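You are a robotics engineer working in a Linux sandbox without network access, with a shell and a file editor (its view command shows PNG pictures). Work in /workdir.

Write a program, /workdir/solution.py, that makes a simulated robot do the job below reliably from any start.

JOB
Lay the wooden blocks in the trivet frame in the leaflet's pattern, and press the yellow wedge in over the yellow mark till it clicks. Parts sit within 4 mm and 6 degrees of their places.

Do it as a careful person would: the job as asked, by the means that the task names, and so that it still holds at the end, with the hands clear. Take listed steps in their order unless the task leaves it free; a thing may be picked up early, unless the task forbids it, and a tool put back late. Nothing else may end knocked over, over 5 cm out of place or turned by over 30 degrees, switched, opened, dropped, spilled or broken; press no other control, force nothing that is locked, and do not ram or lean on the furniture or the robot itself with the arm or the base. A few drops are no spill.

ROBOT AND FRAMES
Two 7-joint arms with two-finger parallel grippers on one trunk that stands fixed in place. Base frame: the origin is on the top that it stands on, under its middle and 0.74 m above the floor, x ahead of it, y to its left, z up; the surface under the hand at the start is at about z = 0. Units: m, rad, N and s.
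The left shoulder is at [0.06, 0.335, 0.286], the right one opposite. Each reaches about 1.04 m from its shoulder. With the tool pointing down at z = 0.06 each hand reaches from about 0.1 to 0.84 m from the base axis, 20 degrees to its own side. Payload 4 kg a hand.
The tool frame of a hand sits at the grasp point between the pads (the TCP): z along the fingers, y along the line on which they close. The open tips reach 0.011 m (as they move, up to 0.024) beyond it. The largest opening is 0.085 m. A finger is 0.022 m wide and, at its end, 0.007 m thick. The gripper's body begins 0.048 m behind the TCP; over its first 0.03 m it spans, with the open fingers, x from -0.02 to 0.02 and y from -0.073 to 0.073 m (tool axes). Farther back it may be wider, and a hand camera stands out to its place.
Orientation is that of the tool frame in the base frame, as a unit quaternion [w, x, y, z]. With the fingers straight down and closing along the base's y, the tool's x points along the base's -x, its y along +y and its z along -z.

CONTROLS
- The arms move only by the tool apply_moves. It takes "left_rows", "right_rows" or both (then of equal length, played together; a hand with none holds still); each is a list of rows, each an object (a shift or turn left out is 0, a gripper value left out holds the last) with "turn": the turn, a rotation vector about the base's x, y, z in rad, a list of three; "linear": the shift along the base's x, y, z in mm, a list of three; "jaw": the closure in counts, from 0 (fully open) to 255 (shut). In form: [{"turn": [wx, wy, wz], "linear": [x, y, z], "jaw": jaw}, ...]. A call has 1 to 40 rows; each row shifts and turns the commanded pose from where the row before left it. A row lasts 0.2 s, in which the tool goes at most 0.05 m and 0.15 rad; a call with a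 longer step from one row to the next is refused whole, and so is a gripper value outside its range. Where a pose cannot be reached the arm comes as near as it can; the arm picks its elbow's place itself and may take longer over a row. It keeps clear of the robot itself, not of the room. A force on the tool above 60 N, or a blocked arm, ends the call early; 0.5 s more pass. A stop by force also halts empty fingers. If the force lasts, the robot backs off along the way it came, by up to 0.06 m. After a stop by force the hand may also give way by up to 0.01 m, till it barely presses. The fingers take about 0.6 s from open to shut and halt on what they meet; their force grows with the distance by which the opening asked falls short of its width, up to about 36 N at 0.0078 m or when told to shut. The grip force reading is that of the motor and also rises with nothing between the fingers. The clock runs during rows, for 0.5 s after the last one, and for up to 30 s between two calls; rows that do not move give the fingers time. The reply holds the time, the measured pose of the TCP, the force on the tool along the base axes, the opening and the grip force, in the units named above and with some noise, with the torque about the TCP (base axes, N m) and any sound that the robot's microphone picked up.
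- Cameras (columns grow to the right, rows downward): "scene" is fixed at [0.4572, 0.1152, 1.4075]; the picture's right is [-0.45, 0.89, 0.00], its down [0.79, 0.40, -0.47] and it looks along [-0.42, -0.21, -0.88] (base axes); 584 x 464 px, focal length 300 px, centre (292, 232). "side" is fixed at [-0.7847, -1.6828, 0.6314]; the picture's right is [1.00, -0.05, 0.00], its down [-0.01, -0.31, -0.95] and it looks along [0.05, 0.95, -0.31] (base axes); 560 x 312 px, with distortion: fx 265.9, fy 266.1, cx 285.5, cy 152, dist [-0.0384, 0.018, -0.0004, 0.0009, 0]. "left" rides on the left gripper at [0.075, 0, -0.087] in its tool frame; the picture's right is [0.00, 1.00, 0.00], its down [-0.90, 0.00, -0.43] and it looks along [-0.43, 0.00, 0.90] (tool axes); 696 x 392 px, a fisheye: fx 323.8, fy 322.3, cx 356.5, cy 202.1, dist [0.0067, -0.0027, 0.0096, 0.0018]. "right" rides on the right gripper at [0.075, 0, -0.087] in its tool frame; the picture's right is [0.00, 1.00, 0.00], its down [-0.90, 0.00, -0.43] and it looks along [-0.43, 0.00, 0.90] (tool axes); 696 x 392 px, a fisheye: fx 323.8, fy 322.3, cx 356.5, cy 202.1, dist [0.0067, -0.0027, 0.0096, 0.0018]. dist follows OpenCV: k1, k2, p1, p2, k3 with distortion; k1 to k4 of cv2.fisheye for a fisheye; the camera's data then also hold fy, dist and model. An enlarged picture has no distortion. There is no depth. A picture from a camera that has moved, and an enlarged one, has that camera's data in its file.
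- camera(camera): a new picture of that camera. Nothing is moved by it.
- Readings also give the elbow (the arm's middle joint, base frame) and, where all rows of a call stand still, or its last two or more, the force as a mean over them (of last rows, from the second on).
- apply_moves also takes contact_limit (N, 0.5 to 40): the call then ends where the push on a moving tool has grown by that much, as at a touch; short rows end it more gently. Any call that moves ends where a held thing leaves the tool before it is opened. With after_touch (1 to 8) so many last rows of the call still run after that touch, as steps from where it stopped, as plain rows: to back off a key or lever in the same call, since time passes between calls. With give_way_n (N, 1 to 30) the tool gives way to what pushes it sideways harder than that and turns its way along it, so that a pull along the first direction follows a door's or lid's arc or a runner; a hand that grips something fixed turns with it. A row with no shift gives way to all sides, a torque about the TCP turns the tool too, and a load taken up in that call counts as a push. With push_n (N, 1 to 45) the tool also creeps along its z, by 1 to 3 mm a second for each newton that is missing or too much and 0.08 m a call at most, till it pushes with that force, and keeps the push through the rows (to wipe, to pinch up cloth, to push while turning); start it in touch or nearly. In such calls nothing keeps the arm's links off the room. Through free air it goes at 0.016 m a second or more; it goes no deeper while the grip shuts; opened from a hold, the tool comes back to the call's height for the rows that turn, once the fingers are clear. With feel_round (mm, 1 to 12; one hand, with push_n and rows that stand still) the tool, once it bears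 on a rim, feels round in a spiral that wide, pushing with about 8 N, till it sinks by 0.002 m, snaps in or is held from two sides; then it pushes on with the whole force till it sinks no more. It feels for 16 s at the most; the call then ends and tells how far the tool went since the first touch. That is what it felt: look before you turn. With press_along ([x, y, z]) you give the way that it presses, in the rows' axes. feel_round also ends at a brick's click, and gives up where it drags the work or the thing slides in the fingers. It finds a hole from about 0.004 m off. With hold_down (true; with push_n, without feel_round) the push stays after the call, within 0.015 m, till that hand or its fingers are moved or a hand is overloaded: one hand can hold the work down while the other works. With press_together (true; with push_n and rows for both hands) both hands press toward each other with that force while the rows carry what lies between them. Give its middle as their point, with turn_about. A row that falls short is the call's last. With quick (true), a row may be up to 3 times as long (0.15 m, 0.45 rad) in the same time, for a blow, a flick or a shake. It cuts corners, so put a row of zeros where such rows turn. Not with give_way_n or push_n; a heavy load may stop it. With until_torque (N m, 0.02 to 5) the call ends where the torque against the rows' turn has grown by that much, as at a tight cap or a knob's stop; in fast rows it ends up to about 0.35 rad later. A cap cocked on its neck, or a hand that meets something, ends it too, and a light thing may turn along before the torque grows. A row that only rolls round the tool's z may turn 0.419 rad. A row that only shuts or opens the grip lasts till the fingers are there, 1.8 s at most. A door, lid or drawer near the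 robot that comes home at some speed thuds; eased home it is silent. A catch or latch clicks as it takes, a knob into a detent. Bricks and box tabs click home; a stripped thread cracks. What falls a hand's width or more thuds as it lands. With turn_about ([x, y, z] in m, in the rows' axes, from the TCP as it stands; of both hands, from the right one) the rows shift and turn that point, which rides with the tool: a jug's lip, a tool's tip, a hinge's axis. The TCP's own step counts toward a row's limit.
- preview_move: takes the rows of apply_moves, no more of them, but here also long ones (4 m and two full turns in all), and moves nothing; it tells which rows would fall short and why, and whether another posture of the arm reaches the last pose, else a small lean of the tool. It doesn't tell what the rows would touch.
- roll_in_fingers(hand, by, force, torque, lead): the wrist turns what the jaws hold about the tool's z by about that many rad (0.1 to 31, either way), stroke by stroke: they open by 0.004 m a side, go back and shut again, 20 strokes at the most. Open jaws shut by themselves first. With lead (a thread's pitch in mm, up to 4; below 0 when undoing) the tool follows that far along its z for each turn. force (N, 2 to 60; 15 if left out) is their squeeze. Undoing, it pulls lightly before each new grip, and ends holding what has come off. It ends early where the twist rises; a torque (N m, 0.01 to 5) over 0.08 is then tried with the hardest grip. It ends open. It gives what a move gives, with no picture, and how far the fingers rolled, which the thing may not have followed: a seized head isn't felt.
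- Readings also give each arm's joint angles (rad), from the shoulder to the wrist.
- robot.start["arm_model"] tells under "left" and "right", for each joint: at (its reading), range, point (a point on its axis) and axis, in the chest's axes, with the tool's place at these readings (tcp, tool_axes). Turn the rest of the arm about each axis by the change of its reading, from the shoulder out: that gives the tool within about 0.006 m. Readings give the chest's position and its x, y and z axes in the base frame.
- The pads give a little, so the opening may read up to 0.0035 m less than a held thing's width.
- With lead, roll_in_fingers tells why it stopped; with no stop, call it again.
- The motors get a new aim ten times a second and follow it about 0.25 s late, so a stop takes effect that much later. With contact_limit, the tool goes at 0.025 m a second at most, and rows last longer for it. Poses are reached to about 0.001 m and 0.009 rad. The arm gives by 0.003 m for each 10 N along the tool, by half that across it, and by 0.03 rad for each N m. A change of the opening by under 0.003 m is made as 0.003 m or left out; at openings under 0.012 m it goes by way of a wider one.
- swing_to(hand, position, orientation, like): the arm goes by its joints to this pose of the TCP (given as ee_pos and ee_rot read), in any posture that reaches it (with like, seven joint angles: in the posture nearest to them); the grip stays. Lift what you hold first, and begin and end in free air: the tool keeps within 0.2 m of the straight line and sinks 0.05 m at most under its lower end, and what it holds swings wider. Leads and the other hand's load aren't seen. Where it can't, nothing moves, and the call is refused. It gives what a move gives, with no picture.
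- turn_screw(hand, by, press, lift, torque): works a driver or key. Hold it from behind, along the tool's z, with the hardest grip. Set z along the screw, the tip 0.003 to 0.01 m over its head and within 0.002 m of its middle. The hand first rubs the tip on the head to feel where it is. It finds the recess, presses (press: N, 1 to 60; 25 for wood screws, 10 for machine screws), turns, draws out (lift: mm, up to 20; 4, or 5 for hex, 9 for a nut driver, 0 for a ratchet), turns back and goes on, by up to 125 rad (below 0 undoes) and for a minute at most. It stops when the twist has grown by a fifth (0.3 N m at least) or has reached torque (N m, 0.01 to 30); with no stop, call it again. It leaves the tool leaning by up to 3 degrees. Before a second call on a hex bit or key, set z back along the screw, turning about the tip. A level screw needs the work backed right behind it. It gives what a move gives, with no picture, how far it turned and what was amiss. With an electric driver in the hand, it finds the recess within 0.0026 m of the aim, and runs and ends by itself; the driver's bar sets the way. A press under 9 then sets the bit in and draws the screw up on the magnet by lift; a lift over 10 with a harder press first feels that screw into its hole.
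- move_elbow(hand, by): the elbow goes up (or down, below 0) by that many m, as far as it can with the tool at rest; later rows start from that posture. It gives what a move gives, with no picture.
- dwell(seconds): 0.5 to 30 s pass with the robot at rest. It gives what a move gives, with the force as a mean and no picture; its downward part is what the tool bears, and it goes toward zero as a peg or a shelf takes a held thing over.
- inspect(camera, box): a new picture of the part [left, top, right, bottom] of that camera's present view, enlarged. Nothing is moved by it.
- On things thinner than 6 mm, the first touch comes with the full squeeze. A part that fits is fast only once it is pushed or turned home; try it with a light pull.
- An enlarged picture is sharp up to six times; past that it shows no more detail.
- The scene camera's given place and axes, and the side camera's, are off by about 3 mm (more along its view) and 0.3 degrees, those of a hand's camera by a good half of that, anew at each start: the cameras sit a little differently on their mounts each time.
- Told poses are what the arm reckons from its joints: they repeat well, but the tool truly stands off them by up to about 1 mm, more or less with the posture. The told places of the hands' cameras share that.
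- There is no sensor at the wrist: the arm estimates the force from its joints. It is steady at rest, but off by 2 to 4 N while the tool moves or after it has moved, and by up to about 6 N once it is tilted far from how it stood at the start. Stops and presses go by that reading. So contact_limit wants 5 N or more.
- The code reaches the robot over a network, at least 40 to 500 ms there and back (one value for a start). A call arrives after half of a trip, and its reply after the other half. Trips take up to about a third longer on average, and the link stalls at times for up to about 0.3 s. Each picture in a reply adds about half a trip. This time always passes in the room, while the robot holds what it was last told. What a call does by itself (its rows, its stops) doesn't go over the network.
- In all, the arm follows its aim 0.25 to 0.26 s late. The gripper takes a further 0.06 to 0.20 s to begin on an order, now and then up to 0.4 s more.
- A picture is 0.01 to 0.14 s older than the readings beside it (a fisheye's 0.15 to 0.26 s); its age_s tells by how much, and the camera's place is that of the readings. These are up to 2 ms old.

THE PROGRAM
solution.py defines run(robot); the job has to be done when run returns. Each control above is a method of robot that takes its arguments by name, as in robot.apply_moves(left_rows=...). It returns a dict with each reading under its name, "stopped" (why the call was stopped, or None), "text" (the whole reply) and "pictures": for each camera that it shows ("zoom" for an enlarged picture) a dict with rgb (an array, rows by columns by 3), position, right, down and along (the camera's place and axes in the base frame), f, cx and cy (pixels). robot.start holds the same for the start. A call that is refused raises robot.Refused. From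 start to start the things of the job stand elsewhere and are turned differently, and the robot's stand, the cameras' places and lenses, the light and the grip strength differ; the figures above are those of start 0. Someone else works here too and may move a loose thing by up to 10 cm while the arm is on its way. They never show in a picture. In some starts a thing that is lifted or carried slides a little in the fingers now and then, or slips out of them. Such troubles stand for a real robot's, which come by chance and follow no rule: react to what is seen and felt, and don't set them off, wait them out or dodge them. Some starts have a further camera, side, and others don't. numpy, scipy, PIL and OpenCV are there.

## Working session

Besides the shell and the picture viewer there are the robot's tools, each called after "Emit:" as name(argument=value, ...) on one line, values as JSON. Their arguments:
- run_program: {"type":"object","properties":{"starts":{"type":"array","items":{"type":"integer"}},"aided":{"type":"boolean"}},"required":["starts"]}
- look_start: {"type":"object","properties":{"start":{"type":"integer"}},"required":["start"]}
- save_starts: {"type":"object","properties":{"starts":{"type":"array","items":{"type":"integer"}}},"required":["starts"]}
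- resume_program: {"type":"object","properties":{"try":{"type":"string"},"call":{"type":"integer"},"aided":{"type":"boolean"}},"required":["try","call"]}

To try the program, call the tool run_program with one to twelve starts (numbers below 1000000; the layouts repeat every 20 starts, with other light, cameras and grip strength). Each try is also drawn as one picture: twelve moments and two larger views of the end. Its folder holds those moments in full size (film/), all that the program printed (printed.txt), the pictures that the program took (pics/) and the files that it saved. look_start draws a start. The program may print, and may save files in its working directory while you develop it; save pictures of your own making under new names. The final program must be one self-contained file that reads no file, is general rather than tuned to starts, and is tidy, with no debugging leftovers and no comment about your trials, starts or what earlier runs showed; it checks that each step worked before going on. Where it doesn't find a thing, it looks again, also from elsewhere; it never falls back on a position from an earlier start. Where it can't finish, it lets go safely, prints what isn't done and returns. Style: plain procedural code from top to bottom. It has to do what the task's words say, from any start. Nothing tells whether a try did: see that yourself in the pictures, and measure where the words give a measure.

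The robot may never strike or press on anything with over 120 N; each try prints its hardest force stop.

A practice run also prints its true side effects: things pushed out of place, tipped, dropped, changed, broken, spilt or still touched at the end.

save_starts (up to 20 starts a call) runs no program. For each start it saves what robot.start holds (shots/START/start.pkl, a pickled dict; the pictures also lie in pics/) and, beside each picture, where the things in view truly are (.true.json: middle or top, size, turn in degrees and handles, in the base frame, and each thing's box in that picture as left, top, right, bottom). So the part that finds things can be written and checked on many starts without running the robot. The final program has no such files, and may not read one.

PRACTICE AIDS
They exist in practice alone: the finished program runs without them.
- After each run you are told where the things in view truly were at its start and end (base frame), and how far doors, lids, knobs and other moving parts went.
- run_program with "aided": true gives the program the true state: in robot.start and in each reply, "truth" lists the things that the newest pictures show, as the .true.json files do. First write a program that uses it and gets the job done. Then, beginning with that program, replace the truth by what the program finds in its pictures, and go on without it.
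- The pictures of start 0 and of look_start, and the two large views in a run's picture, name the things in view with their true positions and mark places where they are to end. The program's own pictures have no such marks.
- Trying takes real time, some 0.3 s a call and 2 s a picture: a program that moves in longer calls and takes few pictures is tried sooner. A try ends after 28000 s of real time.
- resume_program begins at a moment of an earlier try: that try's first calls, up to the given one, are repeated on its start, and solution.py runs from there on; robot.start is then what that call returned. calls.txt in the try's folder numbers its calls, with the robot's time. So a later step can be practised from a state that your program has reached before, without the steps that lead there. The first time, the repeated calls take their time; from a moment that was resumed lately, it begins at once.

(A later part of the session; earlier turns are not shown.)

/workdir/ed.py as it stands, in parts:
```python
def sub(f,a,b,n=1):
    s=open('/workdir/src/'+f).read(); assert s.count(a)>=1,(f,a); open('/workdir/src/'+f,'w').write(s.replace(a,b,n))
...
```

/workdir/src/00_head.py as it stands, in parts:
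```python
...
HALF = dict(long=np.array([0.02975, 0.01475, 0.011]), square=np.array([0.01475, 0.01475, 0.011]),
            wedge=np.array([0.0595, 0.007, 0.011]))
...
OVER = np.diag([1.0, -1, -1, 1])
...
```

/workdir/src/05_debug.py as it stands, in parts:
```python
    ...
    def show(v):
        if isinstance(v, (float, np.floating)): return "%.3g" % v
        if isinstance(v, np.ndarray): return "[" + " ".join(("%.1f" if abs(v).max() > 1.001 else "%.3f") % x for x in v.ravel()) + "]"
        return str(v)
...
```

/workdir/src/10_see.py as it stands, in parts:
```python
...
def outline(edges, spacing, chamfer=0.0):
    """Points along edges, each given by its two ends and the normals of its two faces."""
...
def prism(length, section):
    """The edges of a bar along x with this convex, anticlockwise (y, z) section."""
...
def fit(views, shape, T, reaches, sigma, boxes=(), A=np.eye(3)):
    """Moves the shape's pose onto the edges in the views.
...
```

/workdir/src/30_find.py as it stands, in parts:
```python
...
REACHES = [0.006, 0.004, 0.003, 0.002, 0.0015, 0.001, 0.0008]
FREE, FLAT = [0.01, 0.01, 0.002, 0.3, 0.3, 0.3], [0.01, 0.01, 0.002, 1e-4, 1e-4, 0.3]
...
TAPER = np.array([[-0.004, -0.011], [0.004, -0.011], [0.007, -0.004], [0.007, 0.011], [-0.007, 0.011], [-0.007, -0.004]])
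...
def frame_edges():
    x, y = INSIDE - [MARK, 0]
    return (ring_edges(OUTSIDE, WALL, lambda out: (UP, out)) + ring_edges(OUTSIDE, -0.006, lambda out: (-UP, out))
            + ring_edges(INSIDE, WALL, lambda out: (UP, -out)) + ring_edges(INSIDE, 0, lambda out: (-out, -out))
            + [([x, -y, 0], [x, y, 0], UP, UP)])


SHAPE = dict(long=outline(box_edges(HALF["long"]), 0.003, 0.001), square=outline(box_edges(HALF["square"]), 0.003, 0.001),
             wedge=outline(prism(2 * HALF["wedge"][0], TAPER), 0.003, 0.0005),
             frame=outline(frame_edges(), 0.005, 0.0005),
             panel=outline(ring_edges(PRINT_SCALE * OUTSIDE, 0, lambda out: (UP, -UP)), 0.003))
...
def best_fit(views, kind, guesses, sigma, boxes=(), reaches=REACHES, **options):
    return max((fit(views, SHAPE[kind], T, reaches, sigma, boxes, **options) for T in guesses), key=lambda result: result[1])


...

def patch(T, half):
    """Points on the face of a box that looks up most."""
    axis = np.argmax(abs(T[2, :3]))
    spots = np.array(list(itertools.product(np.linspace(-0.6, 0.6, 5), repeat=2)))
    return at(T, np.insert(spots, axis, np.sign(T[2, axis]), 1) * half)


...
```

```bash
cd /workdir; cat src/40_handle.py
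```

```text
# ---------------------------------------------------------------- picking up and putting down

HOVER, SHORT = 0.05, 0.0125
LEANS = (0, 0.3, -0.3, 0.5, -0.5, 0.7, -0.7, 0.85, -0.85, 1.0, -1.0)


def symmetries(kind):
    """The turns that leave a part looking the same."""
    flips = [np.eye(4)] + [OVER] * (kind != "wedge")
    return [pose(axes=yawed(k * np.pi / 2)) @ flip for k in range(0, 4, 1 if kind == "square" else 2) for flip in flips]


def backed(T, distance):
    return T @ pose([0, 0, -distance])


def grip_on(part, top, closing, depth, lean=0.0, along=0.0):
    """The tool pose and width for fingers that come from the part's top direction and shut along another."""
    half = HALF[part["kind"]]
    width, z = 2 * abs(closing) @ half, rot(lean * closing) @ -top
    tip = np.array([along, 0, 0]) - z * (abs(top) @ half - depth + 0.011 * np.sin(abs(lean))) / np.cos(lean)
    return part["T"] @ pose(tip - z * fingertip(width), np.column_stack([np.cross(closing, z), closing, z])), width


def grips(part):
    """The ways to take a part from above: tool pose, width and how awkward the hold is."""
    x, y, z = np.eye(3)
    if part["kind"] != "wedge":
        ways = [(s * top, closing, top @ HALF[part["kind"]] + 0.003 if lean else 0.0095, lean, 0, skew)
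                for top, closing in itertools.permutations((x, y, z), 2)
                for s in (1, -1) for lean in LEANS for skew in (0, 0.25, -0.25)]
        if part["kind"] == "long":
            ways += [(s * top, closing, 0.0105, 0, along, 0) for top, closing in ((z, y), (y, z))
                     for s in (1, -1) for along in (0.02, -0.02)]
    elif part["T"][2, 2] > 0.7:
        ways = [(z, y, 0.012 if lean else 0.006, lean, along, 0) for lean in LEANS[:5] for along in (0, 0.025, -0.025)]
    else:
        ways = [(top, closing, depth, lean, along, 0) for lean in LEANS[:3] for along in (0.042, -0.042)
                for top, closing, depth in ((y, z, 0.011), (-y, z, 0.011), (-z, y, 0.015))]
    found = []
    for (top, closing, depth, lean, along, skew), s in itertools.product(ways, (1, -1)):
        if min(part["T"][2, :3] @ top, part["T"][2, :3] @ rot(lean * s * closing) @ top) > 0.5:
            turned = dict(part, T=part["T"] @ pose(axes=rot(skew * top)))
            awkward = abs(lean) + 4 * abs(along) + 10 * abs(skew) + (part["kind"] != "wedge" and not top[2])
            found.append((*grip_on(turned, top, s * closing, depth, lean, along), awkward))
    return sorted(found, key=lambda grip: grip[2])


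def lowest(boxes):
    return min(T[2, 3] - abs(T[2, :3]) @ half for T, half in boxes)


def room_at(job, hand, part, T, width):
    """How far the fingers can open round a part that rests here; zero if the hand cannot get at it."""
    box, above = [part_box(part)], backed(T, HOVER)
    if (all(in_reach(hand, P) for P in (T, above, shifted(T, HOVER * UP)))
            and lowest(carried(T, finger_boxes(width))) > lowest(box) + 0.002):
        for wide in width + np.array([0.018, 0.009, 0.005]):
            stops = (T, wide), (T, width), (backed(T, 0.02), wide), (above, wide)
            if (all(clearance(job, hand, P, w, part, alone=True) > 0 for P, w in stops)
                    and gap(carried(T, finger_boxes(wide)), box) > 0.002):
                return wide
    return 0


def ways_in(job, hand, slot, held):
    """The poses in the frame at which this hand can lay a part that it holds so."""
    ways = []
    for S in symmetries(slot["kind"]):
        T = slot["T"] @ S @ inv(held)
        half = HALF[slot["kind"]]
        reach, wide = (0, 0.02) if slot["kind"] == "wedge" else (half[0] + 2 * SHORT, 2 * half[0] + 0.006)
        stops = [(job["frame"] @ shifted(T, shift), width) for shift, width in
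                 (([0, 0, 0], wide), ([SHORT, 0, HOVER], wide), ([reach, 0, 0], 0))]
        if T[2, 2] < -0.98 and abs(T[0, 1]) > 0.98 and all(in_reach(hand, P) and room_gap(job, P, w) > 0.014 for P, w in stops):
            ways.append(slot["T"] @ S)
    return ways


def slot_for(job, part):
    return next(slot for slot in job["slots"] if not slot["filled"] and (slot["kind"], slot["wood"]) == (part["kind"], part["wood"]))


def regrips(job, hand, part, T):
    """How often a part that is taken with this tool pose has to be put down again before it can be laid."""
    slot = slot_for(job, part)
    if part["kind"] == "wedge" and part["T"][2, 2] < 0.7:
        return 0 if ways_in(job, other(hand), slot, inv(grip_on(part, UP, np.eye(3)[1], 0.006)[0]) @ part["T"]) else 1
    if abs(T[:3, 2] @ part["T"][:3, 2]) < 0.5:
        return 2
    return 0 if ways_in(job, hand, slot, inv(T) @ part["T"]) else 1


def best_grip(job, parts, hands=SIDE):
    """The easiest way to take one of these parts, best of all so that it can go straight into its slot."""
    best = dict(cost=np.inf)
    for part, hand in itertools.product(parts, hands):
        place, here = part["T"][:3, 3], job["aim"][hand]
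        doubt = (sum(1 + (tried == hand) for tried, spot in job["failures"] if norm(spot - place) < 0.02)
                 + 2 * max(0.8 - part["quality"], 0) + 250 * max(-SIDE[hand] * place[1], 0) ** 3 + 0.4 * (hand != job["busy"]))
        for T, width, awkward in grips(part):
            cost = doubt + 2 * awkward + 0.1 * norm(turn_between(here, T)) + 0.3 * norm((T - here)[:3, 3])
            wide = cost < best["cost"] and room_at(job, hand, part, T, width)
            if wide:
                detours = regrips(job, hand, part, T)
                cost += 3.5 * detours + 60 * (width + 0.018 - wide)
                if cost < best["cost"]:
                    best = dict(cost=cost, part=part, hand=hand, T=T, width=width, wide=wide, detours=detours)
    return best if "part" in best else None


def use(job, hand):
    """Makes room for this hand."""
    park(job, other(hand))
    if abs(np.array(job["now"][hand + "_joint angles"]) - joints(hand, job["aim"][hand]))[2] > 0.6 and not job["held"][hand]:
        park(job, hand)
    job["busy"] = hand


def examine(job, hand, part, above, wide):
    """Measures a part's pose from two close views, the last from the pose above it. Tells whether it is there."""
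    steps = [(0.13, 0), (0.08, 0)] * (part["kind"] == "wedge") + [(0.05, 0), (0, 0.06), (0, -0.06), (-0.05, 0)]
    aside = [above @ pose([x, y, -0.01]) for x, y in steps]
    aside = [T for T in aside if in_reach(hand, T) and clearance(job, hand, T, OPEN) > 0.005]
    views = [look(job, hand, part["T"][:3, 3], HALF[part["kind"]][0] + 0.03)
             for T in aside[:1] + [above] if travel(job, hand, T, wide)]
    if not views:
        return False
    near = [part_box(each) for each in job["parts"] if each is not part and norm((each["T"] - part["T"])[:3, 3]) < 0.1]
    T, quality = settle(views, part["kind"], part["T"], 32, near + ground_boxes(job))
    if part["kind"] == "wedge" and T[2, 2] > 0.9 and taper_up(views[-1], T):
        T, quality = best_fit(views, "wedge", [T @ OVER], FLAT)
    debug("examine", part["kind"], part["wood"], hand, T[:3, 3], T[2, :3], quality, (T - part["T"])[:3, 3] * 1000, T=T, guess=part["T"])  # DEBUG
    if quality < (0.45 if part["kind"] == "wedge" else 0.55):
        job["phantoms"].append(part["T"])
        return False
    part.update(T=T, quality=quality)
    if part["kind"] == "wedge" or any(norm((T - place)[:3, 3]) < 0.01 for place, _ in job["colours"]):
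        return True
    colour = colour_at(job, views, patch(T, HALF[part["kind"]]))
    off = unlike(colour)
    debug("colour", colour, np.array(list(off.values())))  # DEBUG
    if off[part["wood"]] > min(off.values()) + 0.3:
        job["colours"].append((T, colour))
        return False
    return True


def look_closer(job, part):
    """Examines a part for which no grip is known. Tells whether it is there."""
    place = part["T"][:3, 3]
    hand = "left" if place[1] > 0 else "right"
    use(job, hand)
    for back, facing in itertools.product((0, 0.04, 0.08), np.radians([-90, -135, -45, 180, 0, 135, 45, 90])):
        T = downward(place + 0.1 * UP, SIDE[hand] * facing) @ pose([-back, 0, 0])
        if in_reach(hand, T) and clearance(job, hand, T, OPEN) > 0.003:
            return examine(job, hand, part, T, OPEN)
    return True


def drag_free(job, part):
    """Draws a part that the fingers cannot get round a little way into the open, with the shut tips on its top."""
    top = patch(part["T"], HALF[part["kind"]]).mean(0)
    hand, things = "left" if top[1] > 0 else "right", thing_boxes(job, part)
    use(job, hand)
    shifts = [yawed(angle) @ [0.025, 0, 0] for angle in np.arange(12) * np.pi / 6]

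    def merit(shift):
        room = gap([(shifted(part["T"], s * shift + 0.003 * UP), HALF[part["kind"]] - 0.002) for s in (0.5, 1)], things)
        return room > 0 and best_grip(job, [dict(part, T=shifted(part["T"], shift))]) is not None, room

    shift = max(shifts, key=merit)
    for lean, angle, facing in itertools.product((0, 0.3, 0.55), np.arange(8) * np.pi / 4, np.arange(4) * np.pi / 2):
        T = backed(downward(top, facing, yawed(angle) @ [lean, 0, 0]), fingertip(0))
        above = shifted(T, 0.03 * UP)
        if all(in_reach(hand, P) and clearance(job, hand, P, 0, part) > 0 for P in (shifted(T, 0.003 * UP), above)):
            if travel(job, hand, above, 0):
                move(job, hand, [shifted(T, -0.006 * UP)], 0.003, contact_limit=6)
                move(job, hand, [shifted(job["aim"][hand], shift - 0.002 * UP)], 0.004)
                move(job, hand, [shifted(job["aim"][hand], HOVER * UP)], 0.015)
                debug("dragged", shift, lean)  # DEBUG
            return


def holds(job, hand):
    """Whether the fingers are still shut on their part; forgets the part if not."""
    held = job["held"][hand]
    if held and not -0.005 < opening(job, hand) - held["width"] < 0.002:
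        debug("lost", hand, opening(job, hand))  # DEBUG
        job["held"][hand] = None
    return job["held"][hand] is not None


def close_on(job, hand, part, T, width, wide):
    """Goes in on a part from just above and grips it. Backs out again if that fails."""
    if move(job, hand, [T], 0.01, jaw_for(wide), contact_limit=8) or norm((tool(job, hand) - T)[:3, 3]) < 0.002:
        set_jaw(job, hand, 0)
        held = inv(tool(job, hand)) @ part["T"]
        across = held[:3, np.argmax(abs(held[1, :3]))]
        held = pose(held[:3, 3] * [1, 0, 1], rot(np.cross(across, [0, np.sign(across[1]), 0])) @ held[:3, :3])
        job["held"][hand] = dict(part, T=held, width=width)
        debug("grip", opening(job, hand), (tool(job, hand) - T)[:3, 3] * 1000)  # DEBUG
        if holds(job, hand):
            return True
        job["phantoms"].append(part["T"])
        set_jaw(job, hand, wide)
    move(job, hand, [backed(T, HOVER)], 0.02)
    return False


def pick(job, parts):
    """Takes up one of these parts. Returns the hand that holds it, or None."""
    grip = best_grip(job, parts)
    for _ in range(3):
        if not grip:
            return None
        hand, part = grip["hand"], grip["part"]
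        debug("plan", hand, part["kind"], part["wood"], grip["cost"], grip["detours"], grip["T"][:3, 2])  # DEBUG
        use(job, hand)
        job["failures"].append((hand, part["T"][:3, 3]))
        if not examine(job, hand, part, backed(grip["T"], HOVER), grip["wide"]):
            return None
        job["failures"].pop()
        grip = best_grip(job, [part], [hand])
        if grip:
            break
        grip = best_grip(job, parts)
    else:
        return None
    T = grip["T"]
    if not travel(job, hand, backed(T, HOVER), grip["wide"]) or not close_on(job, hand, part, T, grip["width"], grip["wide"]):
        job["failures"].append((hand, part["T"][:3, 3]))
        return None
    job["parts"] = [each for each in job["parts"] if each is not part]
    move(job, hand, [shifted(T, 0.01 * UP)], 0.006) and move(job, hand, [shifted(T, HOVER * UP)], 0.02)
    return hand if holds(job, hand) else None


def see_held(job, hand, view):
    """Measures how the part sits in the fingers, where it may have slid. Tells whether it was seen there."""
    held, axes = job["held"][hand], view["tool"][:3, :3]
    guess, sigma = view["tool"] @ held["T"], [0.001, 0.0003, 0.0005, 0.005, 0.03, 0.005]
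    slides = [-z * UP + x * axes[:, 0] for x, z in ((0, 0.003), (0, 0.0055), (0, 0.008), (0.005, 0), (-0.005, 0))]
    turns = [pose(axes=rot([0, angle, 0])) for angle in (0.2, -0.2)] * (held["kind"] == "wedge")
    others = [shifted(guess, slide) for slide in slides] + [view["tool"] @ turn @ held["T"] for turn in turns]
    T, quality = best_fit([view], held["kind"], [guess], sigma, reaches=REACHES[1:], A=axes)
    slid, better = best_fit([view], held["kind"], others, sigma, reaches=REACHES[1:], A=axes)
    debug("slid", better - quality, (inv(view["tool"]) @ slid - held["T"])[:3, 3] * 1000, np.degrees(turn_between(held["T"], inv(view["tool"]) @ slid))[1])  # DEBUG
    if better > quality + 0.08:
        T, quality = slid, better
    debug("held", quality, (inv(view["tool"]) @ T - held["T"])[:3, 3] * 1000, np.degrees(turn_between(held["T"], inv(view["tool"]) @ T)), T=T)  # DEBUG
    if quality > 0.5:
        held["T"] = inv(view["tool"]) @ T
    if held["kind"] == "wedge" and T[2, 2] > 0.9 and taper_up(view, T):
        held["T"] = held["T"] @ OVER
        return False
    return quality > 0.5


def let_go(job, hand, room):
    held = job["held"][hand]
    set_jaw(job, hand, held["width"] + room)
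    job["held"][hand] = None
    return dict(held, T=tool(job, hand) @ held["T"])


def eased(part, held):
    """A resting part tipped on to an edge, as far as is needed to keep the hand that holds it off the board."""
    lean = lean_and_facing(part["T"] @ inv(held["T"]))[0]
    T = pose(part["T"][:3, 3], rot(-lean * max(1 - 0.6 / (norm(lean) + 1e-9), 0)) @ part["T"][:3, :3])
    return dict(part, T=shifted(T, (lowest([part_box(part)]) - lowest([(T, HALF[part["kind"]])])) * UP))


def free_places(job, hand):
    """Poses in which the held part can be let go on a free spot of the board, the most useful first."""
    held = job["held"][hand]
    level = np.array(job["level"])
    spots = {tuple(np.round((0.4 * (a + b) + 0.2 * level.mean(0))[:2] / 0.02)) for a in level for b in level}
    middle = np.array([0.36, job["frame"][1, 3] / 2])
    up = -held["T"][2, :3]
    flat = up[2] > 0.5 or (up[2] < -0.5 and held["kind"] != "wedge")
    axis = 2 if flat else np.argmax(abs(up))
    resting = np.eye(3)[np.roll([0, 1, 2], 2 - axis)] * [[1], [np.sign(up[axis])], [np.sign(up[axis])]]
    height = BOARD + HALF[held["kind"]][axis]
    things, second_best = thing_boxes(job), []
    for spot in sorted(0.02 * np.array(list(spots)), key=lambda spot: norm(spot - middle)):
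        for angle in np.arange(8) * np.pi / 4:
            part = dict(held, T=pose([*spot, height], yawed(angle) @ resting))
            put = eased(part, held)
            if gap([part_box(part)], things) > 0.025 and room_at(job, hand, put, put["T"] @ inv(held["T"]), held["width"]):
                grip = best_grip(job, [part])
                if grip and grip["detours"] <= (0 if flat else 1):
                    yield put["T"]
                    things.append(part_box(part))
                else:
                    second_best.append(put["T"])
        if len(second_best) > 20:
            break
    yield from second_best[:3]


def put_aside(job, hand):
    """Sets the held part down flat on the board, where it can be taken up in a better way."""
    for place in itertools.islice(free_places(job, hand), 4):
        if travel(job, hand, shifted(place, HOVER * UP) @ inv(job["held"][hand]["T"])) and holds(job, hand):
            see_held(job, hand, look(job, hand))
            T = place @ inv(job["held"][hand]["T"])
            if move(job, hand, [shifted(T, 0.01 * UP)], 0.01, contact_limit=8):
                move(job, hand, [shifted(T, -0.002 * UP)], 0.003, contact_limit=6)
            if holds(job, hand) and (tool(job, hand) - T)[2, 3] < 0.009:
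                job["parts"].append(let_go(job, hand, 0.012))
                debug("aside", job["parts"][-1]["T"][:3, 3])  # DEBUG
                return move(job, hand, [backed(job["aim"][hand], HOVER)], 0.015)
            move(job, hand, [shifted(T, HOVER * UP)], 0.015)
        if not holds(job, hand):
            break
    return False


def set_down(job, hand):
    """Frees a hand of its part: on a free spot if there is one, else on whatever lies below."""
    if holds(job, hand) and not put_aside(job, hand) and holds(job, hand):
        here = job["aim"][hand]
        move(job, hand, [shifted(here, (0.02 - here[2, 3]) * UP)], 0.004, contact_limit=6)
        if holds(job, hand):
            job["parts"].append(let_go(job, hand, 0.008))
        move(job, hand, [here], 0.015)


def hand_over(job, giver):
    """Turns the wedge a quarter round its length by passing it to the other hand. Tells whether it did."""
    taker, held = other(giver), job["held"][giver]
    x, y, z = np.eye(3)
    lying = abs(held["T"][1, 2]) > 0.7
    top, closing, depth = (z, y, 0.006) if lying else (y, z, 0.011)
    along = -0.02 * np.sign(inv(held["T"])[0, 3])
    toward_giver, toward_taker = unit([0, SIDE[giver], 1]), unit([0, SIDE[taker], 1])
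    back = -np.sign(held["T"][2, :3] @ closing) * closing
    axes = (np.column_stack([np.cross(toward_giver, toward_taker), toward_giver, toward_taker])
            @ np.array([np.cross(back, top), back, top]))
    for place, s in itertools.product(([0.38, 0, 0.085], [0.38, 0.08, 0.085], [0.38, -0.08, 0.085], [0.32, 0, 0.1]), (1, -1)):
        part = dict(held, T=pose(place, axes))
        offer, (T, width) = part["T"] @ inv(held["T"]), grip_on(part, top, s * closing, depth, 0, along)
        if all(in_reach(hand, P) and in_reach(hand, backed(P, 0.07)) and clearance(job, hand, P, 0.04, alone=True) > 0
               for hand, P in ((giver, offer), (taker, T))) and (T[:3, 0] @ part["T"][:3, 0]) * along > 0:
            break
    else:
        return False
    if not (travel(job, giver, offer) and holds(job, giver) and travel(job, taker, backed(T, HOVER), width + 0.02)):
        return False
    guess = tool(job, giver) @ held["T"]
    fingers = carried(tool(job, giver), finger_boxes(held["width"]), 0.002)
    views = [look(job, taker)]
    part["T"], quality = best_fit(views, "wedge", [guess], [0.002] * 3 + [0.02, 0.1, 0.1], fingers)
    debug("offer", quality, (part["T"] - guess)[:3, 3] * 1000, np.degrees(turn_between(guess, part["T"])), T=part["T"])  # DEBUG
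    T, width = grip_on(part, top, s * closing, depth, 0, along)
    if quality < 0.5 or not (move(job, taker, [backed(T, HOVER / 2)], 0.015) and close_on(job, taker, part, T, width, width + 0.02)):
        park(job, taker)
        return False
    let_go(job, giver, 0.014)
    move(job, giver, [backed(job["aim"][giver], 0.07)], 0.015)
    use(job, taker)
    return True
```

```bash
cd /workdir; cat src/50_lay.py
```

```text
# ---------------------------------------------------------------- laying

def see_frame(job, view, boxes):
    """Measures the frame's pose anew from close by. Tells whether it is where it was thought to be."""
    T, quality = best_fit([view], "frame", [job["frame"]], [0.005, 0.005, 0.0005, 0.003, 0.003, 0.1],
                          boxes + laid_boxes(job, job["frame"]))
    debug("frame", quality, (T - job["frame"])[:3, 3] * 1000, np.degrees(turn_between(job["frame"], T)), T=T)  # DEBUG
    if quality > 0.5:
        job["frame"] = T
    return quality > 0.5


def set_in(job, hand, slot):
    """Sets the held part down in the frame, a block a finger's thickness short of its place. Tells whether it did."""
    held, is_wedge = job["held"][hand], slot["kind"] == "wedge"
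    short, aside = (0, 0) if is_wedge else (SHORT, -0.007)
    ways = ways_in(job, hand, slot, held["T"])
    place = min(ways, key=lambda P: abs(joints(hand, job["frame"] @ P @ inv(held["T"]))[6] - job["now"][hand + "_joint angles"][6]))

    def tool_at(y, z):
        return job["frame"] @ shifted(place, [short, y, z]) @ inv(held["T"])

    if not (travel(job, hand, tool_at(aside, HOVER)) and holds(job, hand)):
        return False
    view = look(job, hand)
    if not see_held(job, hand, view) or not see_frame(job, view, [(view["tool"] @ held["T"], HALF[held["kind"]] + 0.001)]):
        return False
    depth = (job["frame"] @ place)[2, 3] + HALF[held["kind"]][2] - lowest(carried(tool_at(0, 0), finger_boxes(held["width"])))
    low = depth - 0.0005 if is_wedge else max(0.001, depth - 0.006)
    if is_wedge:
        stops = [(0, low)]
    elif slot["row"] < ROWS - 1:
        stops = [(aside, low), (0.0005, low)]
    else:
        stops = [(aside, WALL + 0.005), (0.0015, WALL + 0.005), (0.0005, WALL + 0.004), (0.0005, low)]
    down = move(job, hand, [tool_at(aside, 0.028)], 0.015, still=1) and move(job, hand, [tool_at(*stop) for stop in stops], 0.004, still=1, contact_limit=7)
    left = (tool(job, hand) - tool_at(*stops[-1]))[:3, 3]
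    debug("down", depth * 1000, down, left @ job["frame"][:3, :3] * 1000)  # DEBUG
    if not holds(job, hand):
        return False
    if left[2] > (0.005 if is_wedge else 0.003) or norm(left) > 0.007:
        move(job, hand, [tool_at(aside, HOVER)], 0.015)
        return False
    let_go(job, hand, 0.006)
    return move(job, hand, [shifted(job["aim"][hand], (depth + 0.007) * UP)], 0.01)


def fingertips_at(job, hand, point, across):
    """The tool pose, turned least from the present one, with the shut tips at a point of the frame and shutting along a way."""
    poses = [job["frame"] @ downward(point + fingertip(0) * UP, heading(across) + s * np.pi / 2) for s in (1, -1)]
    return min(poses, key=lambda T: norm(turn_between(job["aim"][hand], T)) + 10 * (not in_reach(hand, T, 0.1)))


def push(job, hand, end, way, distance):
    """Slides a part with the side of the shut fingers, which begin that far before the point where they end."""
    T = fingertips_at(job, hand, end - FINGER * way - 0.005 * UP, way)
    way = job["frame"][:3, :3] @ way
    start = shifted(T, -(distance + 0.005) * way)
    if not in_reach(hand, start, 0.1) or room_gap(job, start, 0) < 0.008:
        return False
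    if opening(job, hand) > 0.005:
        move(job, hand, [shifted(start, 0.018 * UP)], 0.02, 255, still=3)
    else:
        travel(job, hand, shifted(start, 0.018 * UP))
    done = move(job, hand, [start, T], 0.004, still=1, contact_limit=8)
    debug("push", done, (tool(job, hand) - T)[:3, 3] @ job["frame"][:3, :3] * 1000, opening(job, hand))  # DEBUG
    clear = shifted(job["aim"][hand], -0.002 * way)
    return move(job, hand, [clear, shifted(clear, 0.015 * UP)], 0.008) and done


def locate(job, view, slot):
    """The pose, in the frame, of the block at a slot, told by the colour of its top. None if no block is there."""
    half, step = HALF[slot["kind"]], 0.0005
    grid = step * np.stack(np.meshgrid(np.arange(-100, 101), np.arange(-60, 61), 0, indexing="ij"), -1)[:, :, 0]
    colour = colour_at(job, [view], patch(job["frame"] @ shifted(slot["T"], [0.005, 0, 0]), half * [0.7, 0.8, 1]))
    sizes = [2 * np.round((half[1::-1] + band) / step - 0.5).astype(int) + 1 for band in (-0.002, 0, 0.002)]
    best, best_score = None, 0.2
    for angle in np.radians(np.arange(-12, 13)):
        T = slot["T"] @ pose(axes=yawed(angle))
        off = tones(view, at(job["frame"] @ T, grid + half * UP)) - job["grey"][view["name"]] - colour
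        likeness = np.exp(-((off / (0.15 * norm(colour[:2]) + np.array([0.12, 0.15, 0.4]))) ** 2).sum(-1))
        sums = [cv2.boxFilter(likeness, -1, size.tolist(), normalize=False) for size in sizes]
        inner, outer = np.diff(sums, axis=0) / np.diff(np.prod(sizes, 1))[:, None, None]
        score = (inner - outer) * (abs(grid - [0.005, 0, 0]) < [0.012, 0.009, 1]).all(-1)
        if score.max() > best_score:
            best, best_score = T @ pose(grid.reshape(-1, 3)[score.argmax()]), score.max()
    debug("slot", best_score, colour, *([] if best is None else [(best - slot["T"])[:2, 3] * 1000, np.degrees(heading(best[:3, 0]))]), T=None if best is None else job["frame"] @ best)  # DEBUG
    return best if unlike(colour)[slot["wood"]] < 5 else None


def see_slot(job, hand, slot):
    """The pose, in the frame, of the part at a slot as seen from above it; None if it is not there."""
    above = fingertips_at(job, hand, slot["T"][:3, 3] + [0, 0, 0.011 + HOVER], np.eye(3)[0])
    travel(job, hand, above)
    view = look(job, hand)
    if not see_frame(job, view, [(job["frame"] @ slot["T"], HALF[slot["kind"]] + 0.002)]):
        return None
    if slot["kind"] != "wedge":
        return locate(job, view, slot)
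    T, quality = best_fit([view], "wedge", [job["frame"] @ shifted(slot["T"], z * UP) for z in (0, 0.003, 0.006)],
                          [0.003, 0.003, 0.002, 0.05, 0.05, 0.05], laid_boxes(job, job["frame"]), REACHES[2:])
    T = inv(job["frame"]) @ T
    debug("slot", quality, (T - slot["T"])[:3, 3] * 1000, np.degrees(turn_between(slot["T"], T)), T=job["frame"] @ T)  # DEBUG
    return T if quality > 0.4 else None


def bring_home(job, hand, slot, off):
    """Pushes a block that lies this far off its place home, and corrects it till it is seen there."""
    x, y, z = np.eye(3)
    half, middle = HALF[slot["kind"]], slot["T"][:3, 3]
    for attempt in range(5):
        if off[0] > 0.0018 or slot["row"] == ROWS - 1:
            beyond = 0.002 if attempt else 0.0005
            push(job, hand, middle + half * (x + z) + off * y - beyond * x, -x, off[0] + beyond)
        else:
            push(job, hand, middle + half * (z - y) + off * x + 0.001 * y, y, max(-off[1], 0) + 0.003)
        T = see_slot(job, hand, slot)
        if T is None:
            return False
        off, turn = T[:3, 3] - middle, abs(heading(T[:3, 0]))
        if abs(off[:2]).max() < 0.0018 + 0.0004 * attempt and turn < np.radians(2.5 + 0.5 * attempt):
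            return True
    return False


def clicked(job):
    return any(sound in job["now"]["text"] for sound in ("snap", "click"))


def press(job, hand, point):
    """Presses down on a point of the frame with the shut fingers, harder step by step. Tells whether it clicked."""
    top = fingertips_at(job, hand, point, np.eye(3)[0])
    if not travel(job, hand, shifted(top, 0.02 * UP)):
        return False
    idle = job["now"][hand + "_contact_force"][2]
    move(job, hand, [shifted(top, -0.002 * UP)], 0.003, contact_limit=8)
    for _ in range(9):
        debug("press", (tool(job, hand) - top)[2, 3] * 1000, job["now"][hand + "_contact_force"], clicked(job))  # DEBUG
        if clicked(job) or job["now"][hand + "_contact_force"][2] - idle > 38 or (top - tool(job, hand))[2, 3] > 0.008:
            break
        move(job, hand, [shifted(job["aim"][hand], -0.003 * UP)], 0.001, still=2)
    done = clicked(job)
    move(job, hand, [shifted(top, 0.02 * UP)], 0.004)
    return done


def press_wedge(job, hand, slot):
    """Presses the wedge in till it clicks. An end that rests on the frame's wall is nudged off it first."""
    x, y, z = np.eye(3)
    top = slot["T"][:3, 3] + HALF["wedge"][2] * z
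    set_jaw(job, hand, 0)
    for attempt in range(5):
        T = see_slot(job, hand, slot)
        if T is None:
            return False
        slope = T[2, 0] / T[1, 0]
        if abs(slope) > 0.025 and attempt < 3:
            ends = [np.sign(slope)]
        elif press(job, hand, top + 0.002 * x):
            return True
        else:
            ends = [1, -1]
        for s in ends:
            push(job, hand, top + 0.006 * x + s * (HALF["wedge"][0] - 0.0015) * y + 0.005 * z, -s * y, 0.006 * (1 + attempt))
    return False


def make_fast(job, hand, slot, off):
    return press_wedge(job, hand, slot) if slot["kind"] == "wedge" else bring_home(job, hand, slot, off)


def lies_near(job, part, slot):
    """Whether a part lies flat in the frame and so near a slot that suits it that it can be pushed home."""
    T = inv(job["frame"] @ slot["T"]) @ part["T"]
    turn = min((turn_between(S, T) for S in symmetries(part["kind"])), key=norm)
    return slot_for(job, part) is slot and np.all(abs(np.r_[T[:3, 3], turn]) < [0.025, 0.009, 0.007, 0.1, 0.1, 0.2])


def in_the_way(job):
    """The parts that lie in the frame or stick up close to it."""
    zones = [span((-x, x), (-y, y), (z, 0.1)) for (x, y), z in ((INSIDE, 0), (OUTSIDE + 0.012, 0.019))]
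    return [part for part in job["parts"] if gap([part_box(part)], carried(job["frame"], zones)) < 0]


def fetch(job, slot):
    """Takes up a part for this slot or one that is in the way of that. Returns the hand that holds it, or None."""
    wanted = in_the_way(job) or [part for part in job["parts"] if slot_for(job, part) is slot]
    if not wanted or not (best_grip(job, wanted) or all(look_closer(job, part) for part in wanted)):
        return None
    if best_grip(job, wanted):
        return pick(job, wanted)
    near = [part for part in job["parts"] if any(0 < norm((part["T"] - each["T"])[:3, 3]) < 0.15 for each in wanted)]
    blocking = [part for part in near if best_grip(dict(job, parts=[each for each in job["parts"] if each is not part]), wanted)]
    if best_grip(job, blocking):
        return pick(job, blocking)
    drag_free(job, wanted[0])
    return None


def lay(job, hand, slot):
    """Takes what a hand holds one step on: into its slot, to the other hand or aside. Tells whether that went well."""
    if slot_for(job, job["held"][hand]) is not slot:
        return put_aside(job, hand)
    if slot["kind"] == "wedge" and job["held"][hand]["T"][2, 2] > -0.5:
        return hand_over(job, hand)
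    if not ways_in(job, hand, slot, job["held"][hand]["T"]):
        return put_aside(job, hand)
    slot["filled"] = set_in(job, hand, slot) and make_fast(job, hand, slot, np.array([SHORT, 0, 0]))
    return slot["filled"]


def fill(job, slot):
    """Gets the right part into a slot. After any mishap it frees its hands and looks over the table again."""
    for _ in range(14):
        debug_save(job)  # DEBUG
        there = [part for part in job["parts"] if lies_near(job, part, slot)]
        if slot["kind"] == "wedge" and not job["parts"] and not any(job["held"].values()):
            there = [dict(T=job["frame"] @ slot["T"])]
        if there:
            hand = "left" if there[0]["T"][1, 3] > 0 else "right"
            use(job, hand)
            job["parts"] = [part for part in job["parts"] if part is not there[0]]
            went_well = slot["filled"] = make_fast(job, hand, slot, (inv(job["frame"]) @ there[0]["T"] - slot["T"])[:3, 3])
        else:
            hand = next((hand for hand in SIDE if holds(job, hand)), None) or fetch(job, slot)
            went_well = hand and lay(job, hand, slot)
        if slot["filled"]:
            return
        if not went_well:
            debug("FAILED step")  # DEBUG
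            for hand in SIDE:
                set_down(job, hand)
            survey(job)
    raise RuntimeError(f"the {slot['wood']} {slot['kind']} could not be put in its place")


def begin(job):
    if debug_resume(job): return  # DEBUG
    get_ready(job)
    survey(job)


def run(robot):
    job = dict(robot=robot, now=robot.start, lens=robot.start["pictures"], aim={}, busy=None, held=dict.fromkeys(SIDE),
               offset={hand: np.zeros(3) for hand in SIDE}, grey={}, slots=[], parts=[], frame=None, level=[], leaflet=[],
               failures=[], phantoms=[], colours=[], wall=[])
    debug_start(job)  # DEBUG
    try:
        begin(job)
        for slot in job["slots"]:
            if not slot["filled"]:
                fill(job, slot)
    except (RuntimeError, robot.Refused) as trouble:
        left = [f"{slot['wood']} {slot['kind']}" for slot in job["slots"] if not slot["filled"]]
        print(f"Not finished: {trouble}. Still to be laid: {', '.join(left) or 'everything'}.")
        job["aim"] = {hand: tool(job, hand) for hand in SIDE}
    for hand in SIDE:
        set_down(job, hand)
        park(job, hand)
    debug_end(job)  # DEBUG
```

```bash
cd /workdir; cat t31.py; echo ------; cat t30.py; echo -----; cat ed.py; cat build.sh; cat summ.py; cat rd.py; ls runs | tail -60 | tr '\n' ' '
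```

```text
from solution import *
from rd import *
import glob,sys,os
from multiprocessing import Pool
np.set_printoptions(precision=2,suppress=True,linewidth=190)
ENDS=outline(prism(2*HALF['wedge'][0],TAPER)[6:],0.001,0.0003)
def prof(view,T):
    P=at(T,[[(x,y,.01) for x in np.linspace(-.05,.05,21)] for y in (0,-.0054,.0054)])
    ok=in_sight(view,P).all(0); L=np.log(sample(view,project(view,P))+5)[:,ok]
    return np.median(L[1:]-L[0],1).max(0), np.exp(np.median(L[0],0)).round()
def one(run):
    out=[]
    L=open(f'runs/{run}/log.txt').read().split('\n')
    ns=[(int(l.split()[1][1:]),l.split()[2]) for l in L if 'examine wedge' in l or ' offer ' in l]
    if not ns: return out
    n0=ns[0][0]
    ns+=[(int(l.split()[1][1:]),'held') for l in L if ' held ' in l and 'reply' not in l and int(l.split()[1][1:])>n0]
    D,get=views(run,globals())
    for n,tag in sorted(ns)[:12]:
        try:
            E=[d for d in D if d['tag']==tag and d['n']==n][0]; vs=[get(n-1),get(n)] if tag=='examine' else [get(n)]
        except Exception as e: continue
        T=E['T']
        if tag=='examine' and abs(T[2,2])<.7:
            r=[]
            for G in (T,T@OVER):
                P,q=best_fit(vs,'wedge',[G],FREE,reaches=REACHES[3:])
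                P2,q2=fit(vs,ENDS,P,REACHES[4:],[.001]*3+[.02]*3)
                q3=fit(vs[:1],ENDS,P,REACHES[4:],[.001]*3+[.02]*3)[1]
                r.append([q,q2,q3])
            r=np.array(r)
            out.append(f'A {run} {n:3d} {T[2,:3].round(1)} {r[0]} diff {r[0]-r[1]}')
        elif tag!='offer' and abs(T[2,2])>.9:
            out.append(f'B {run} {n:3d} {tag:8s} {T[2,2].round()} {prof(vs[-1],T if T[2,2]>0 else T@OVER)}')
    return out
if __name__=='__main__':
    runs=[os.path.basename(r) for r in sorted(glob.glob('runs/01[4-9]_*')+glob.glob('runs/020_*')) if os.path.exists(r+'/log.txt')]
    with Pool(2) as p:
        for o in p.map(one,runs):
            for l in o: print(l.replace('array',''))
------
from solution import *
from rd import *
import zlib,pickle,time
np.set_printoptions(precision=2,suppress=True,linewidth=150)
def state(run,clock):
    D=read(run); return pickle.loads(zlib.decompress(min((d for d in D if d['tag']=='state'),key=lambda d:abs(d['clock']-clock))['state']))
def chain(job,p,n=4):
    for i in range(n):
        t=time.time(); g=best_grip(job,[p])
        print('  ',p['kind'],p['T'][:3,3],p['T'][2,:3],g and (g['hand'],round(g['cost'],2),g['T'][:3,2],g['width'],g['detours']),'%.1f s'%(time.time()-t))
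        if not g or not g['detours']: return
        h=g['hand']
        job=dict(job,held={h:dict(p,T=inv(g['T'])@p['T'],width=g['width']),other(h):None},parts=[q for q in job['parts'] if q is not p],aim={h:shifted(g['T'],HOVER*UP),other(h):rest_pose(other(h))},busy=h)
        t=time.time(); P=next(free_places(job,h),None)
        if P is None: print('   no place'); return
        above=shifted(P,HOVER*UP)@inv(job['held'][h]['T'])
        print('      put',P[:3,3],P[2,:3],'tool',above[:3,2],route(job,h,job['aim'][h],above,g['width']) is not None,'%.1f s'%(time.time()-t))
        k=np.argmax(abs(P[2,:3])); ax=np.cross(P[:3,k]*np.sign(P[2,k]),UP); s=norm(ax)
        p=dict(p,T=pose([*P[:2,3],BOARD+HALF[p['kind']][k]],rot(ax/(s+1e-9)*np.arcsin(s))@P[:3,:3]))
        job=dict(job,parts=job['parts']+[p],held=dict.fromkeys(SIDE),aim={h:above,other(h):rest_pose(other(h))})
if __name__=='__main__':
  for run,clock in (('018_start43',1175),('018_start43',1217),('018_start59',1284),('018_start59',1400),('018_start53',829),('018_start53',1000),('018_start56',1100),('018_start42',50)):
    job=state(run,clock); print(run,clock)
    for p in job['parts']:
        if abs(p['T'][2,2])<.9 and p['kind']!='wedge' or (run=='018_start42' and p['wood']=='walnut'): chain(job,p)
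  job=state('018_start43',1217)
  for kind,R in (('long',rot([0,np.pi/2,0])),('long',rot([np.pi/2,0,0]))):
    for yaw in (0,.8,1.6):
        p=dict([q for q in job['parts'] if q['kind']==kind][0],T=pose([.42,-.05,.01+abs(R[2])@HALF[kind]],yawed(yaw)@R))
        print(kind,yaw); chain(dict(job,parts=[p]),p)
-----
def sub(f,a,b,n=1):
    s=open('/workdir/src/'+f).read(); assert s.count(a)>=1,(f,a); open('/workdir/src/'+f,'w').write(s.replace(a,b,n))
def func(f,name,new):
    import re
    s=open('/workdir/src/'+f).read(); m=re.search(r'^def %s\(.*?(?=^\n\n(def |# ---|[A-Z_]+ =)|\Z)'%name,s,re.S|re.M); assert m,name
    open('/workdir/src/'+f,'w').write(s[:m.start()]+new.strip('\n')+'\n'+s[m.end():])
#!/bin/bash
cd /workdir
if [ "$1" = final ]; then cat src/00_head.py src/10_see.py src/20_arms.py src/30_find.py src/40_handle.py src/50_lay.py | grep -v '# DEBUG' > solution.py
else cat src/00_head.py src/05_debug.py src/10_see.py src/20_arms.py src/30_find.py src/40_handle.py src/50_lay.py > solution.py; fi
python -m pyflakes solution.py 2>/dev/null; python -c "import solution"; wc -l solution.py
import sys,glob,re
for d in sys.argv[1:]:
  for r in sorted(glob.glob(f'runs/{d}*')):
    L=open(r+'/log.txt').read().split('\n'); print('==',r,open(r+'/printed.txt').read().strip().replace('\n',' | ')[-200:])
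    for l in L:
        if re.search(r'survey|FAILED|dragged|heard|noroute.(?!left .*0.310 0.460)|left the tool|lost|offer|wedge|out of reach|press .*True|down .*False|push False|sound',l) and 'asked' not in l: print('  ',re.sub(r'stopped in row|the commanded pose.*','',l)[:125])
import pickle
def read(run):
    f=open(f'runs/{run}/data.pkl','rb'); out=[]
    while True:
        try: out.append(pickle.load(f))
        except EOFError: return out
import glob, numpy as np
from cam import load
def views(run, ns):
    """picture number -> view"""
    D=read(run); files=sorted(glob.glob(f'runs/{run}/pics/*.png'), key=lambda f:int(f.split('/')[-1].split('_')[0]))
    files=[f for f in files if not f.split('/')[-1].startswith('000')]
    metas=[d for d in D if d['tag']=='picture']; cams=[(f,None) for f in files]; out={}
    import json
    js=[json.load(open(f[:-4]+'.json')) for f in files]; k=0
    for m in metas:
        while k<len(js) and np.linalg.norm(np.array(js[k]['position'])-m['position'])>2e-4: k+=1
        if k>=len(js): break
        out[m['n']]=(files[k],m); k+=1
    def get(n):
        f,m=out[n]; return dict(ns['make_view'](load(f),m['width'],m['offset']),name=m['hand'],file=f)
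    return D,get
006_start4 006_start5 007_start5 008_start0 008_start12 008_start15 008_start16 008_start17 008_start2 008_start5 008_start9 009_start12 010_start12 011_start12 012_start12 013_start12 014_start13 014_start9 015_start13 016_start20 016_start22 016_start25 016_start35 016_start36 016_start37 017_start21 017_start23 017_start24 017_start26 017_start27 017_start28 017_start30 017_start31 017_start34 017_start38 017_start39 017_start57 018_start40 018_start41 018_start42 018_start43 018_start45 018_start49 018_start53 018_start56 018_start59 018_start77 019_start40 020_start46 020_start48 020_start54 020_start55 020_start58 020_start60 020_start62 020_start63 020_start65 020_start73 020_start76 020_start79 
```

```bash
cd /workdir; cp -r src src_bak_020; python - <<'E'
from ed import *
sub('30_find.py','''             frame=outline(frame_edges()''','''             ends=outline(prism(2 * HALF["wedge"][0], TAPER)[6:], 0.001, 0.0003),
             frame=outline(frame_edges()''')
sub('30_find.py','''def patch(T, half):''','''def right_way_round(views, T):
    """The pose of a wedge that lies on its side, with its taper to the side that its end faces show."""
    poses = [best_fit(views, "wedge", [P], FREE, reaches=REACHES[3:])[0] for P in (T, T @ OVER)]
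    return max(poses, key=lambda P: fit(views, SHAPE["ends"], P, REACHES[4:], [0.001] * 3 + [0.02] * 3)[1])


def patch(T, half):''')
sub('40_handle.py','''        T, quality = best_fit(views, "wedge", [T @ OVER], FLAT)
''','''        T, quality = best_fit(views, "wedge", [T @ OVER], FLAT)
    elif part["kind"] == "wedge" and abs(T[2, 2]) < 0.7:
        T = right_way_round(views, T)
''')
E
./build.sh; python t31.py 2>&1 | grep '^A'
```

```text
1534 solution.py
A 014_start9 132 [ 0. -1. -0.] [0.72 0.88 0.92] diff [0.06 0.22 0.27]
A 016_start25 152 [-0.  1.  0.] [0.51 0.74 0.88] diff [0.03 0.14 0.15]
A 016_start25 161 [-0.  1.  0.] [0.59 0.78 0.9 ] diff [0.03 0.15 0.16]
A 016_start35 157 [ 0. -1. -0.] [0.75 0.87 0.89] diff [0.04 0.18 0.22]
A 016_start36 262 [-0.  1.  0.] [0.81 0.9  0.91] diff [0.04 0.19 0.27]
A 016_start36 264 [-0.  1. -0.] [0.83 0.9  0.91] diff [0.04 0.21 0.22]
A 017_start21 233 [0.  1.  0.2] [0.75 0.78 0.74] diff [-0.    0.24  0.23]
A 017_start21 243 [-0.  1.  0.] [0.75 0.82 0.76] diff [0.02 0.15 0.23]
A 017_start24  96 [ 0.  1. -0.] [0.83 0.91 0.95] diff [0.03 0.18 0.25]
A 017_start26 104 [-0. -1. -0.] [0.81 0.91 0.91] diff [0.05 0.2  0.22]
A 017_start28 100 [-0.  1.  0.] [0.77 0.88 0.92] diff [0.23 0.14 0.26]
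A 017_start30  97 [-0.  1.  0.] [0.82 0.91 0.9 ] diff [0.27 0.2  0.27]
A 017_start31  96 [-0.   1.  -0.1] [0.7  0.5  0.59] diff [ 0.05 -0.16 -0.05]
A 017_start31  98 [-0.  1. -0.] [0.73 0.86 0.87] diff [0.04 0.19 0.23]
A 017_start38  99 [-0. -1. -0.] [0.65 0.83 0.93] diff [0.05 0.17 0.21]
A 018_start40 145 [-0. -1. -0.] [0.81 0.9  0.89] diff [0.04 0.23 0.26]
A 018_start41 162 [0.  1.  0.1] [0.78 0.8  0.78] diff [0.04 0.14 0.24]
A 018_start49 196 [ 0. -1. -0.] [0.78 0.92 0.92] diff [0.03 0.21 0.22]
A 018_start77 234 [ 0.  1. -0.] [0.62 0.93 0.93] diff [0.05 0.19 0.24]
A 019_start40  14 [-0.3  0.9 -0.3] [0.76 0.84 0.91] diff [0.08 0.37 0.45]
A 019_start40  25 [0. 1. 0.] [0.81 0.93 0.95] diff [0.05 0.19 0.3 ]
A 019_start40  35 [0. 1. 0.] [0.79 0.88 0.96] diff [0.04 0.17 0.32]
A 019_start40  45 [0. 1. 0.] [0.77 0.92 0.96] diff [0.04 0.2  0.31]
A 019_start40  55 [0. 1. 0.] [0.76 0.92 0.96] diff [0.04 0.2  0.31]
A 019_start40  65 [0. 1. 0.] [0.76 0.92 0.95] diff [0.04 0.21 0.28]
A 019_start40  75 [-0.  1.  0.] [0.82 0.94 0.95] diff [0.05 0.21 0.31]
A 019_start40  85 [0. 1. 0.] [0.83 0.91 0.95] diff [0.05 0.21 0.3 ]
A 020_start54 218 [-0. -1. -0.] [0.81 0.9  0.88] diff [-0.    0.1   0.14]
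A 020_start55 115 [ 0. -1. -0.] [0.8  0.85 0.87] diff [0.01 0.13 0.23]
A 020_start58 192 [ 0. -1. -0.] [0.81 0.88 0.93] diff [0.02 0.18 0.29]
A 020_start76 196 [0. 1. 0.] [0.8  0.87 0.87] diff [0.05 0.2  0.19]
A 020_start76 207 [ 0.2  0.9 -0.4] [0.84 0.94 0.94] diff [0.06 0.32 0.33]
A 020_start76 217 [-0.3  0.9 -0.1] [0.73 0.7  0.77] diff [-0.08 -0.22 -0.17]
```

```bash
cd /workdir; python summ.py 020_start76 | tail -40; grep -n "wedge" -A3 runs/020_start76/log.txt | head -60 | cut -c1-170
```

```text
   1211 p163 survey 18 3 [0.285 -0.031 0.020]
   1262 p165 lost left 0
   1262 p165 FAILED step
   1349 p183 survey 18 3 [0.285 -0.031 0.020]
   1476 p194 plan right wedge yellow 1.59 0 [0.210 -0.272 -0.939]
   1488 p196 examine wedge yellow right [0.396 0.055 0.019] [0.004 1.000 0.016] 0.761 [-0.5 -0.0 -6.2]
   1514 p197 offer 0.92 [0.542 -0.874 -0.866] [-0.292 0.807 -0.911]
   1530 p197 FORCED drop wedge yellow 0.045 19 32
   1538 p197 lost left 0
   1538 p197 FAILED step
   1565 p205 survey 8 1 [0.285 -0.030 0.019]
   1565 p205 plan right wedge yellow 1.69 0 [-0.236 0.265 -0.935]
   1586 p207 examine wedge yellow right [0.323 -0.144 0.033] [0.181 0.895 -0.408] 0.766 [0.8 0.2 2.1]
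   1598 p207 FORCED drop wedge yellow 0.045 22 35
   1606 p207 lost right 0
   1606 p207 FAILED step
   1641 p215 survey 8 1 [0.285 -0.031 0.019]
   1641 p215 plan right wedge yellow 0.977 0 [-0.343 0.022 -0.939]
   1663 p217 examine wedge yellow right [0.380 -0.064 0.039] [-0.306 0.942 -0.140] 0.668 [1.7 0.3 7.9]
   1687 p218 offer 0.847 [0.5 -1.1 -5.0] [-0.3 1.3 -0.6]
   1858 p224 FAILED step
   2002 p248 survey 24 0 [0.285 -0.031 0.019]
   2170 p253 FAILED step
   2314 p277 survey 24 0 [0.285 -0.031 0.020]
   2480 p282 FAILED step
   2624 p306 survey 24 0 [0.285 -0.031 0.019]
   2789 p311 FAILED step
   2935 p335 survey 24 0 [0.285 -0.031 0.019]
   3122 p340 FAILED step
   3260 p364 survey 24 0 [0.286 -0.030 0.020]
   3453 p369 FAILED step
   3593 p393 survey 24 0 [0.286 -0.030 0.019]
   3788 p398 FAILED step
   3929 p422 survey 24 0 [0.286 -0.030 0.019]
   4097 p427 FAILED step
   4246 p451 survey 24 0 [0.286 -0.030 0.019]
   4434 p456 FAILED step
   4582 p480 survey 24 0 [0.287 -0.030 0.020]
   4744 p485 FAILED step
   4884 p509 survey 24 0 [0.287 -0.029 0.019]
276:1476 p194 plan right wedge yellow 1.59 0 [0.210 -0.272 -0.939]
277:1488 p196 examine wedge yellow right [0.396 0.055 0.019] [0.004 1.000 0.016] 0.761 [-0.5 -0.0 -6.2]
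278-1497 p196 grip 0.0213 [-1.3 -0.8 1.3]
279-1514 p197 offer 0.92 [0.542 -0.874 -0.866] [-0.292 0.807 -0.911]
280-1519 p197 grip 0.0135 [-0.4 -0.1 -1.3]
--
282:1530 p197 FORCED drop wedge yellow 0.045 19 32
283-1538 p197 lost left 0
284-1538 p197 FAILED step
285-1565 p205 survey 8 1 [0.285 -0.030 0.019]
--
287:1565 p205 plan right wedge yellow 1.69 0 [-0.236 0.265 -0.935]
288:1586 p207 examine wedge yellow right [0.323 -0.144 0.033] [0.181 0.895 -0.408] 0.766 [0.8 0.2 2.1]
289-1596 p207 grip 0.0216 [-0.8 -0.5 1.0]
290:1598 p207 FORCED drop wedge yellow 0.045 22 35
291-1606 p207 lost right 0
292-1606 p207 FAILED step
293-1641 p215 survey 8 1 [0.285 -0.031 0.019]
--
295:1641 p215 plan right wedge yellow 0.977 0 [-0.343 0.022 -0.939]
296:1663 p217 examine wedge yellow right [0.380 -0.064 0.039] [-0.306 0.942 -0.140] 0.668 [1.7 0.3 7.9]
297-1672 p217 grip 0.0213 [-0.7 -1.2 0.5]
298-1687 p218 offer 0.847 [0.5 -1.1 -5.0] [-0.3 1.3 -0.6]
299-1691 p218 grip 0.0135 [-0.279 0.207 -0.268]
```

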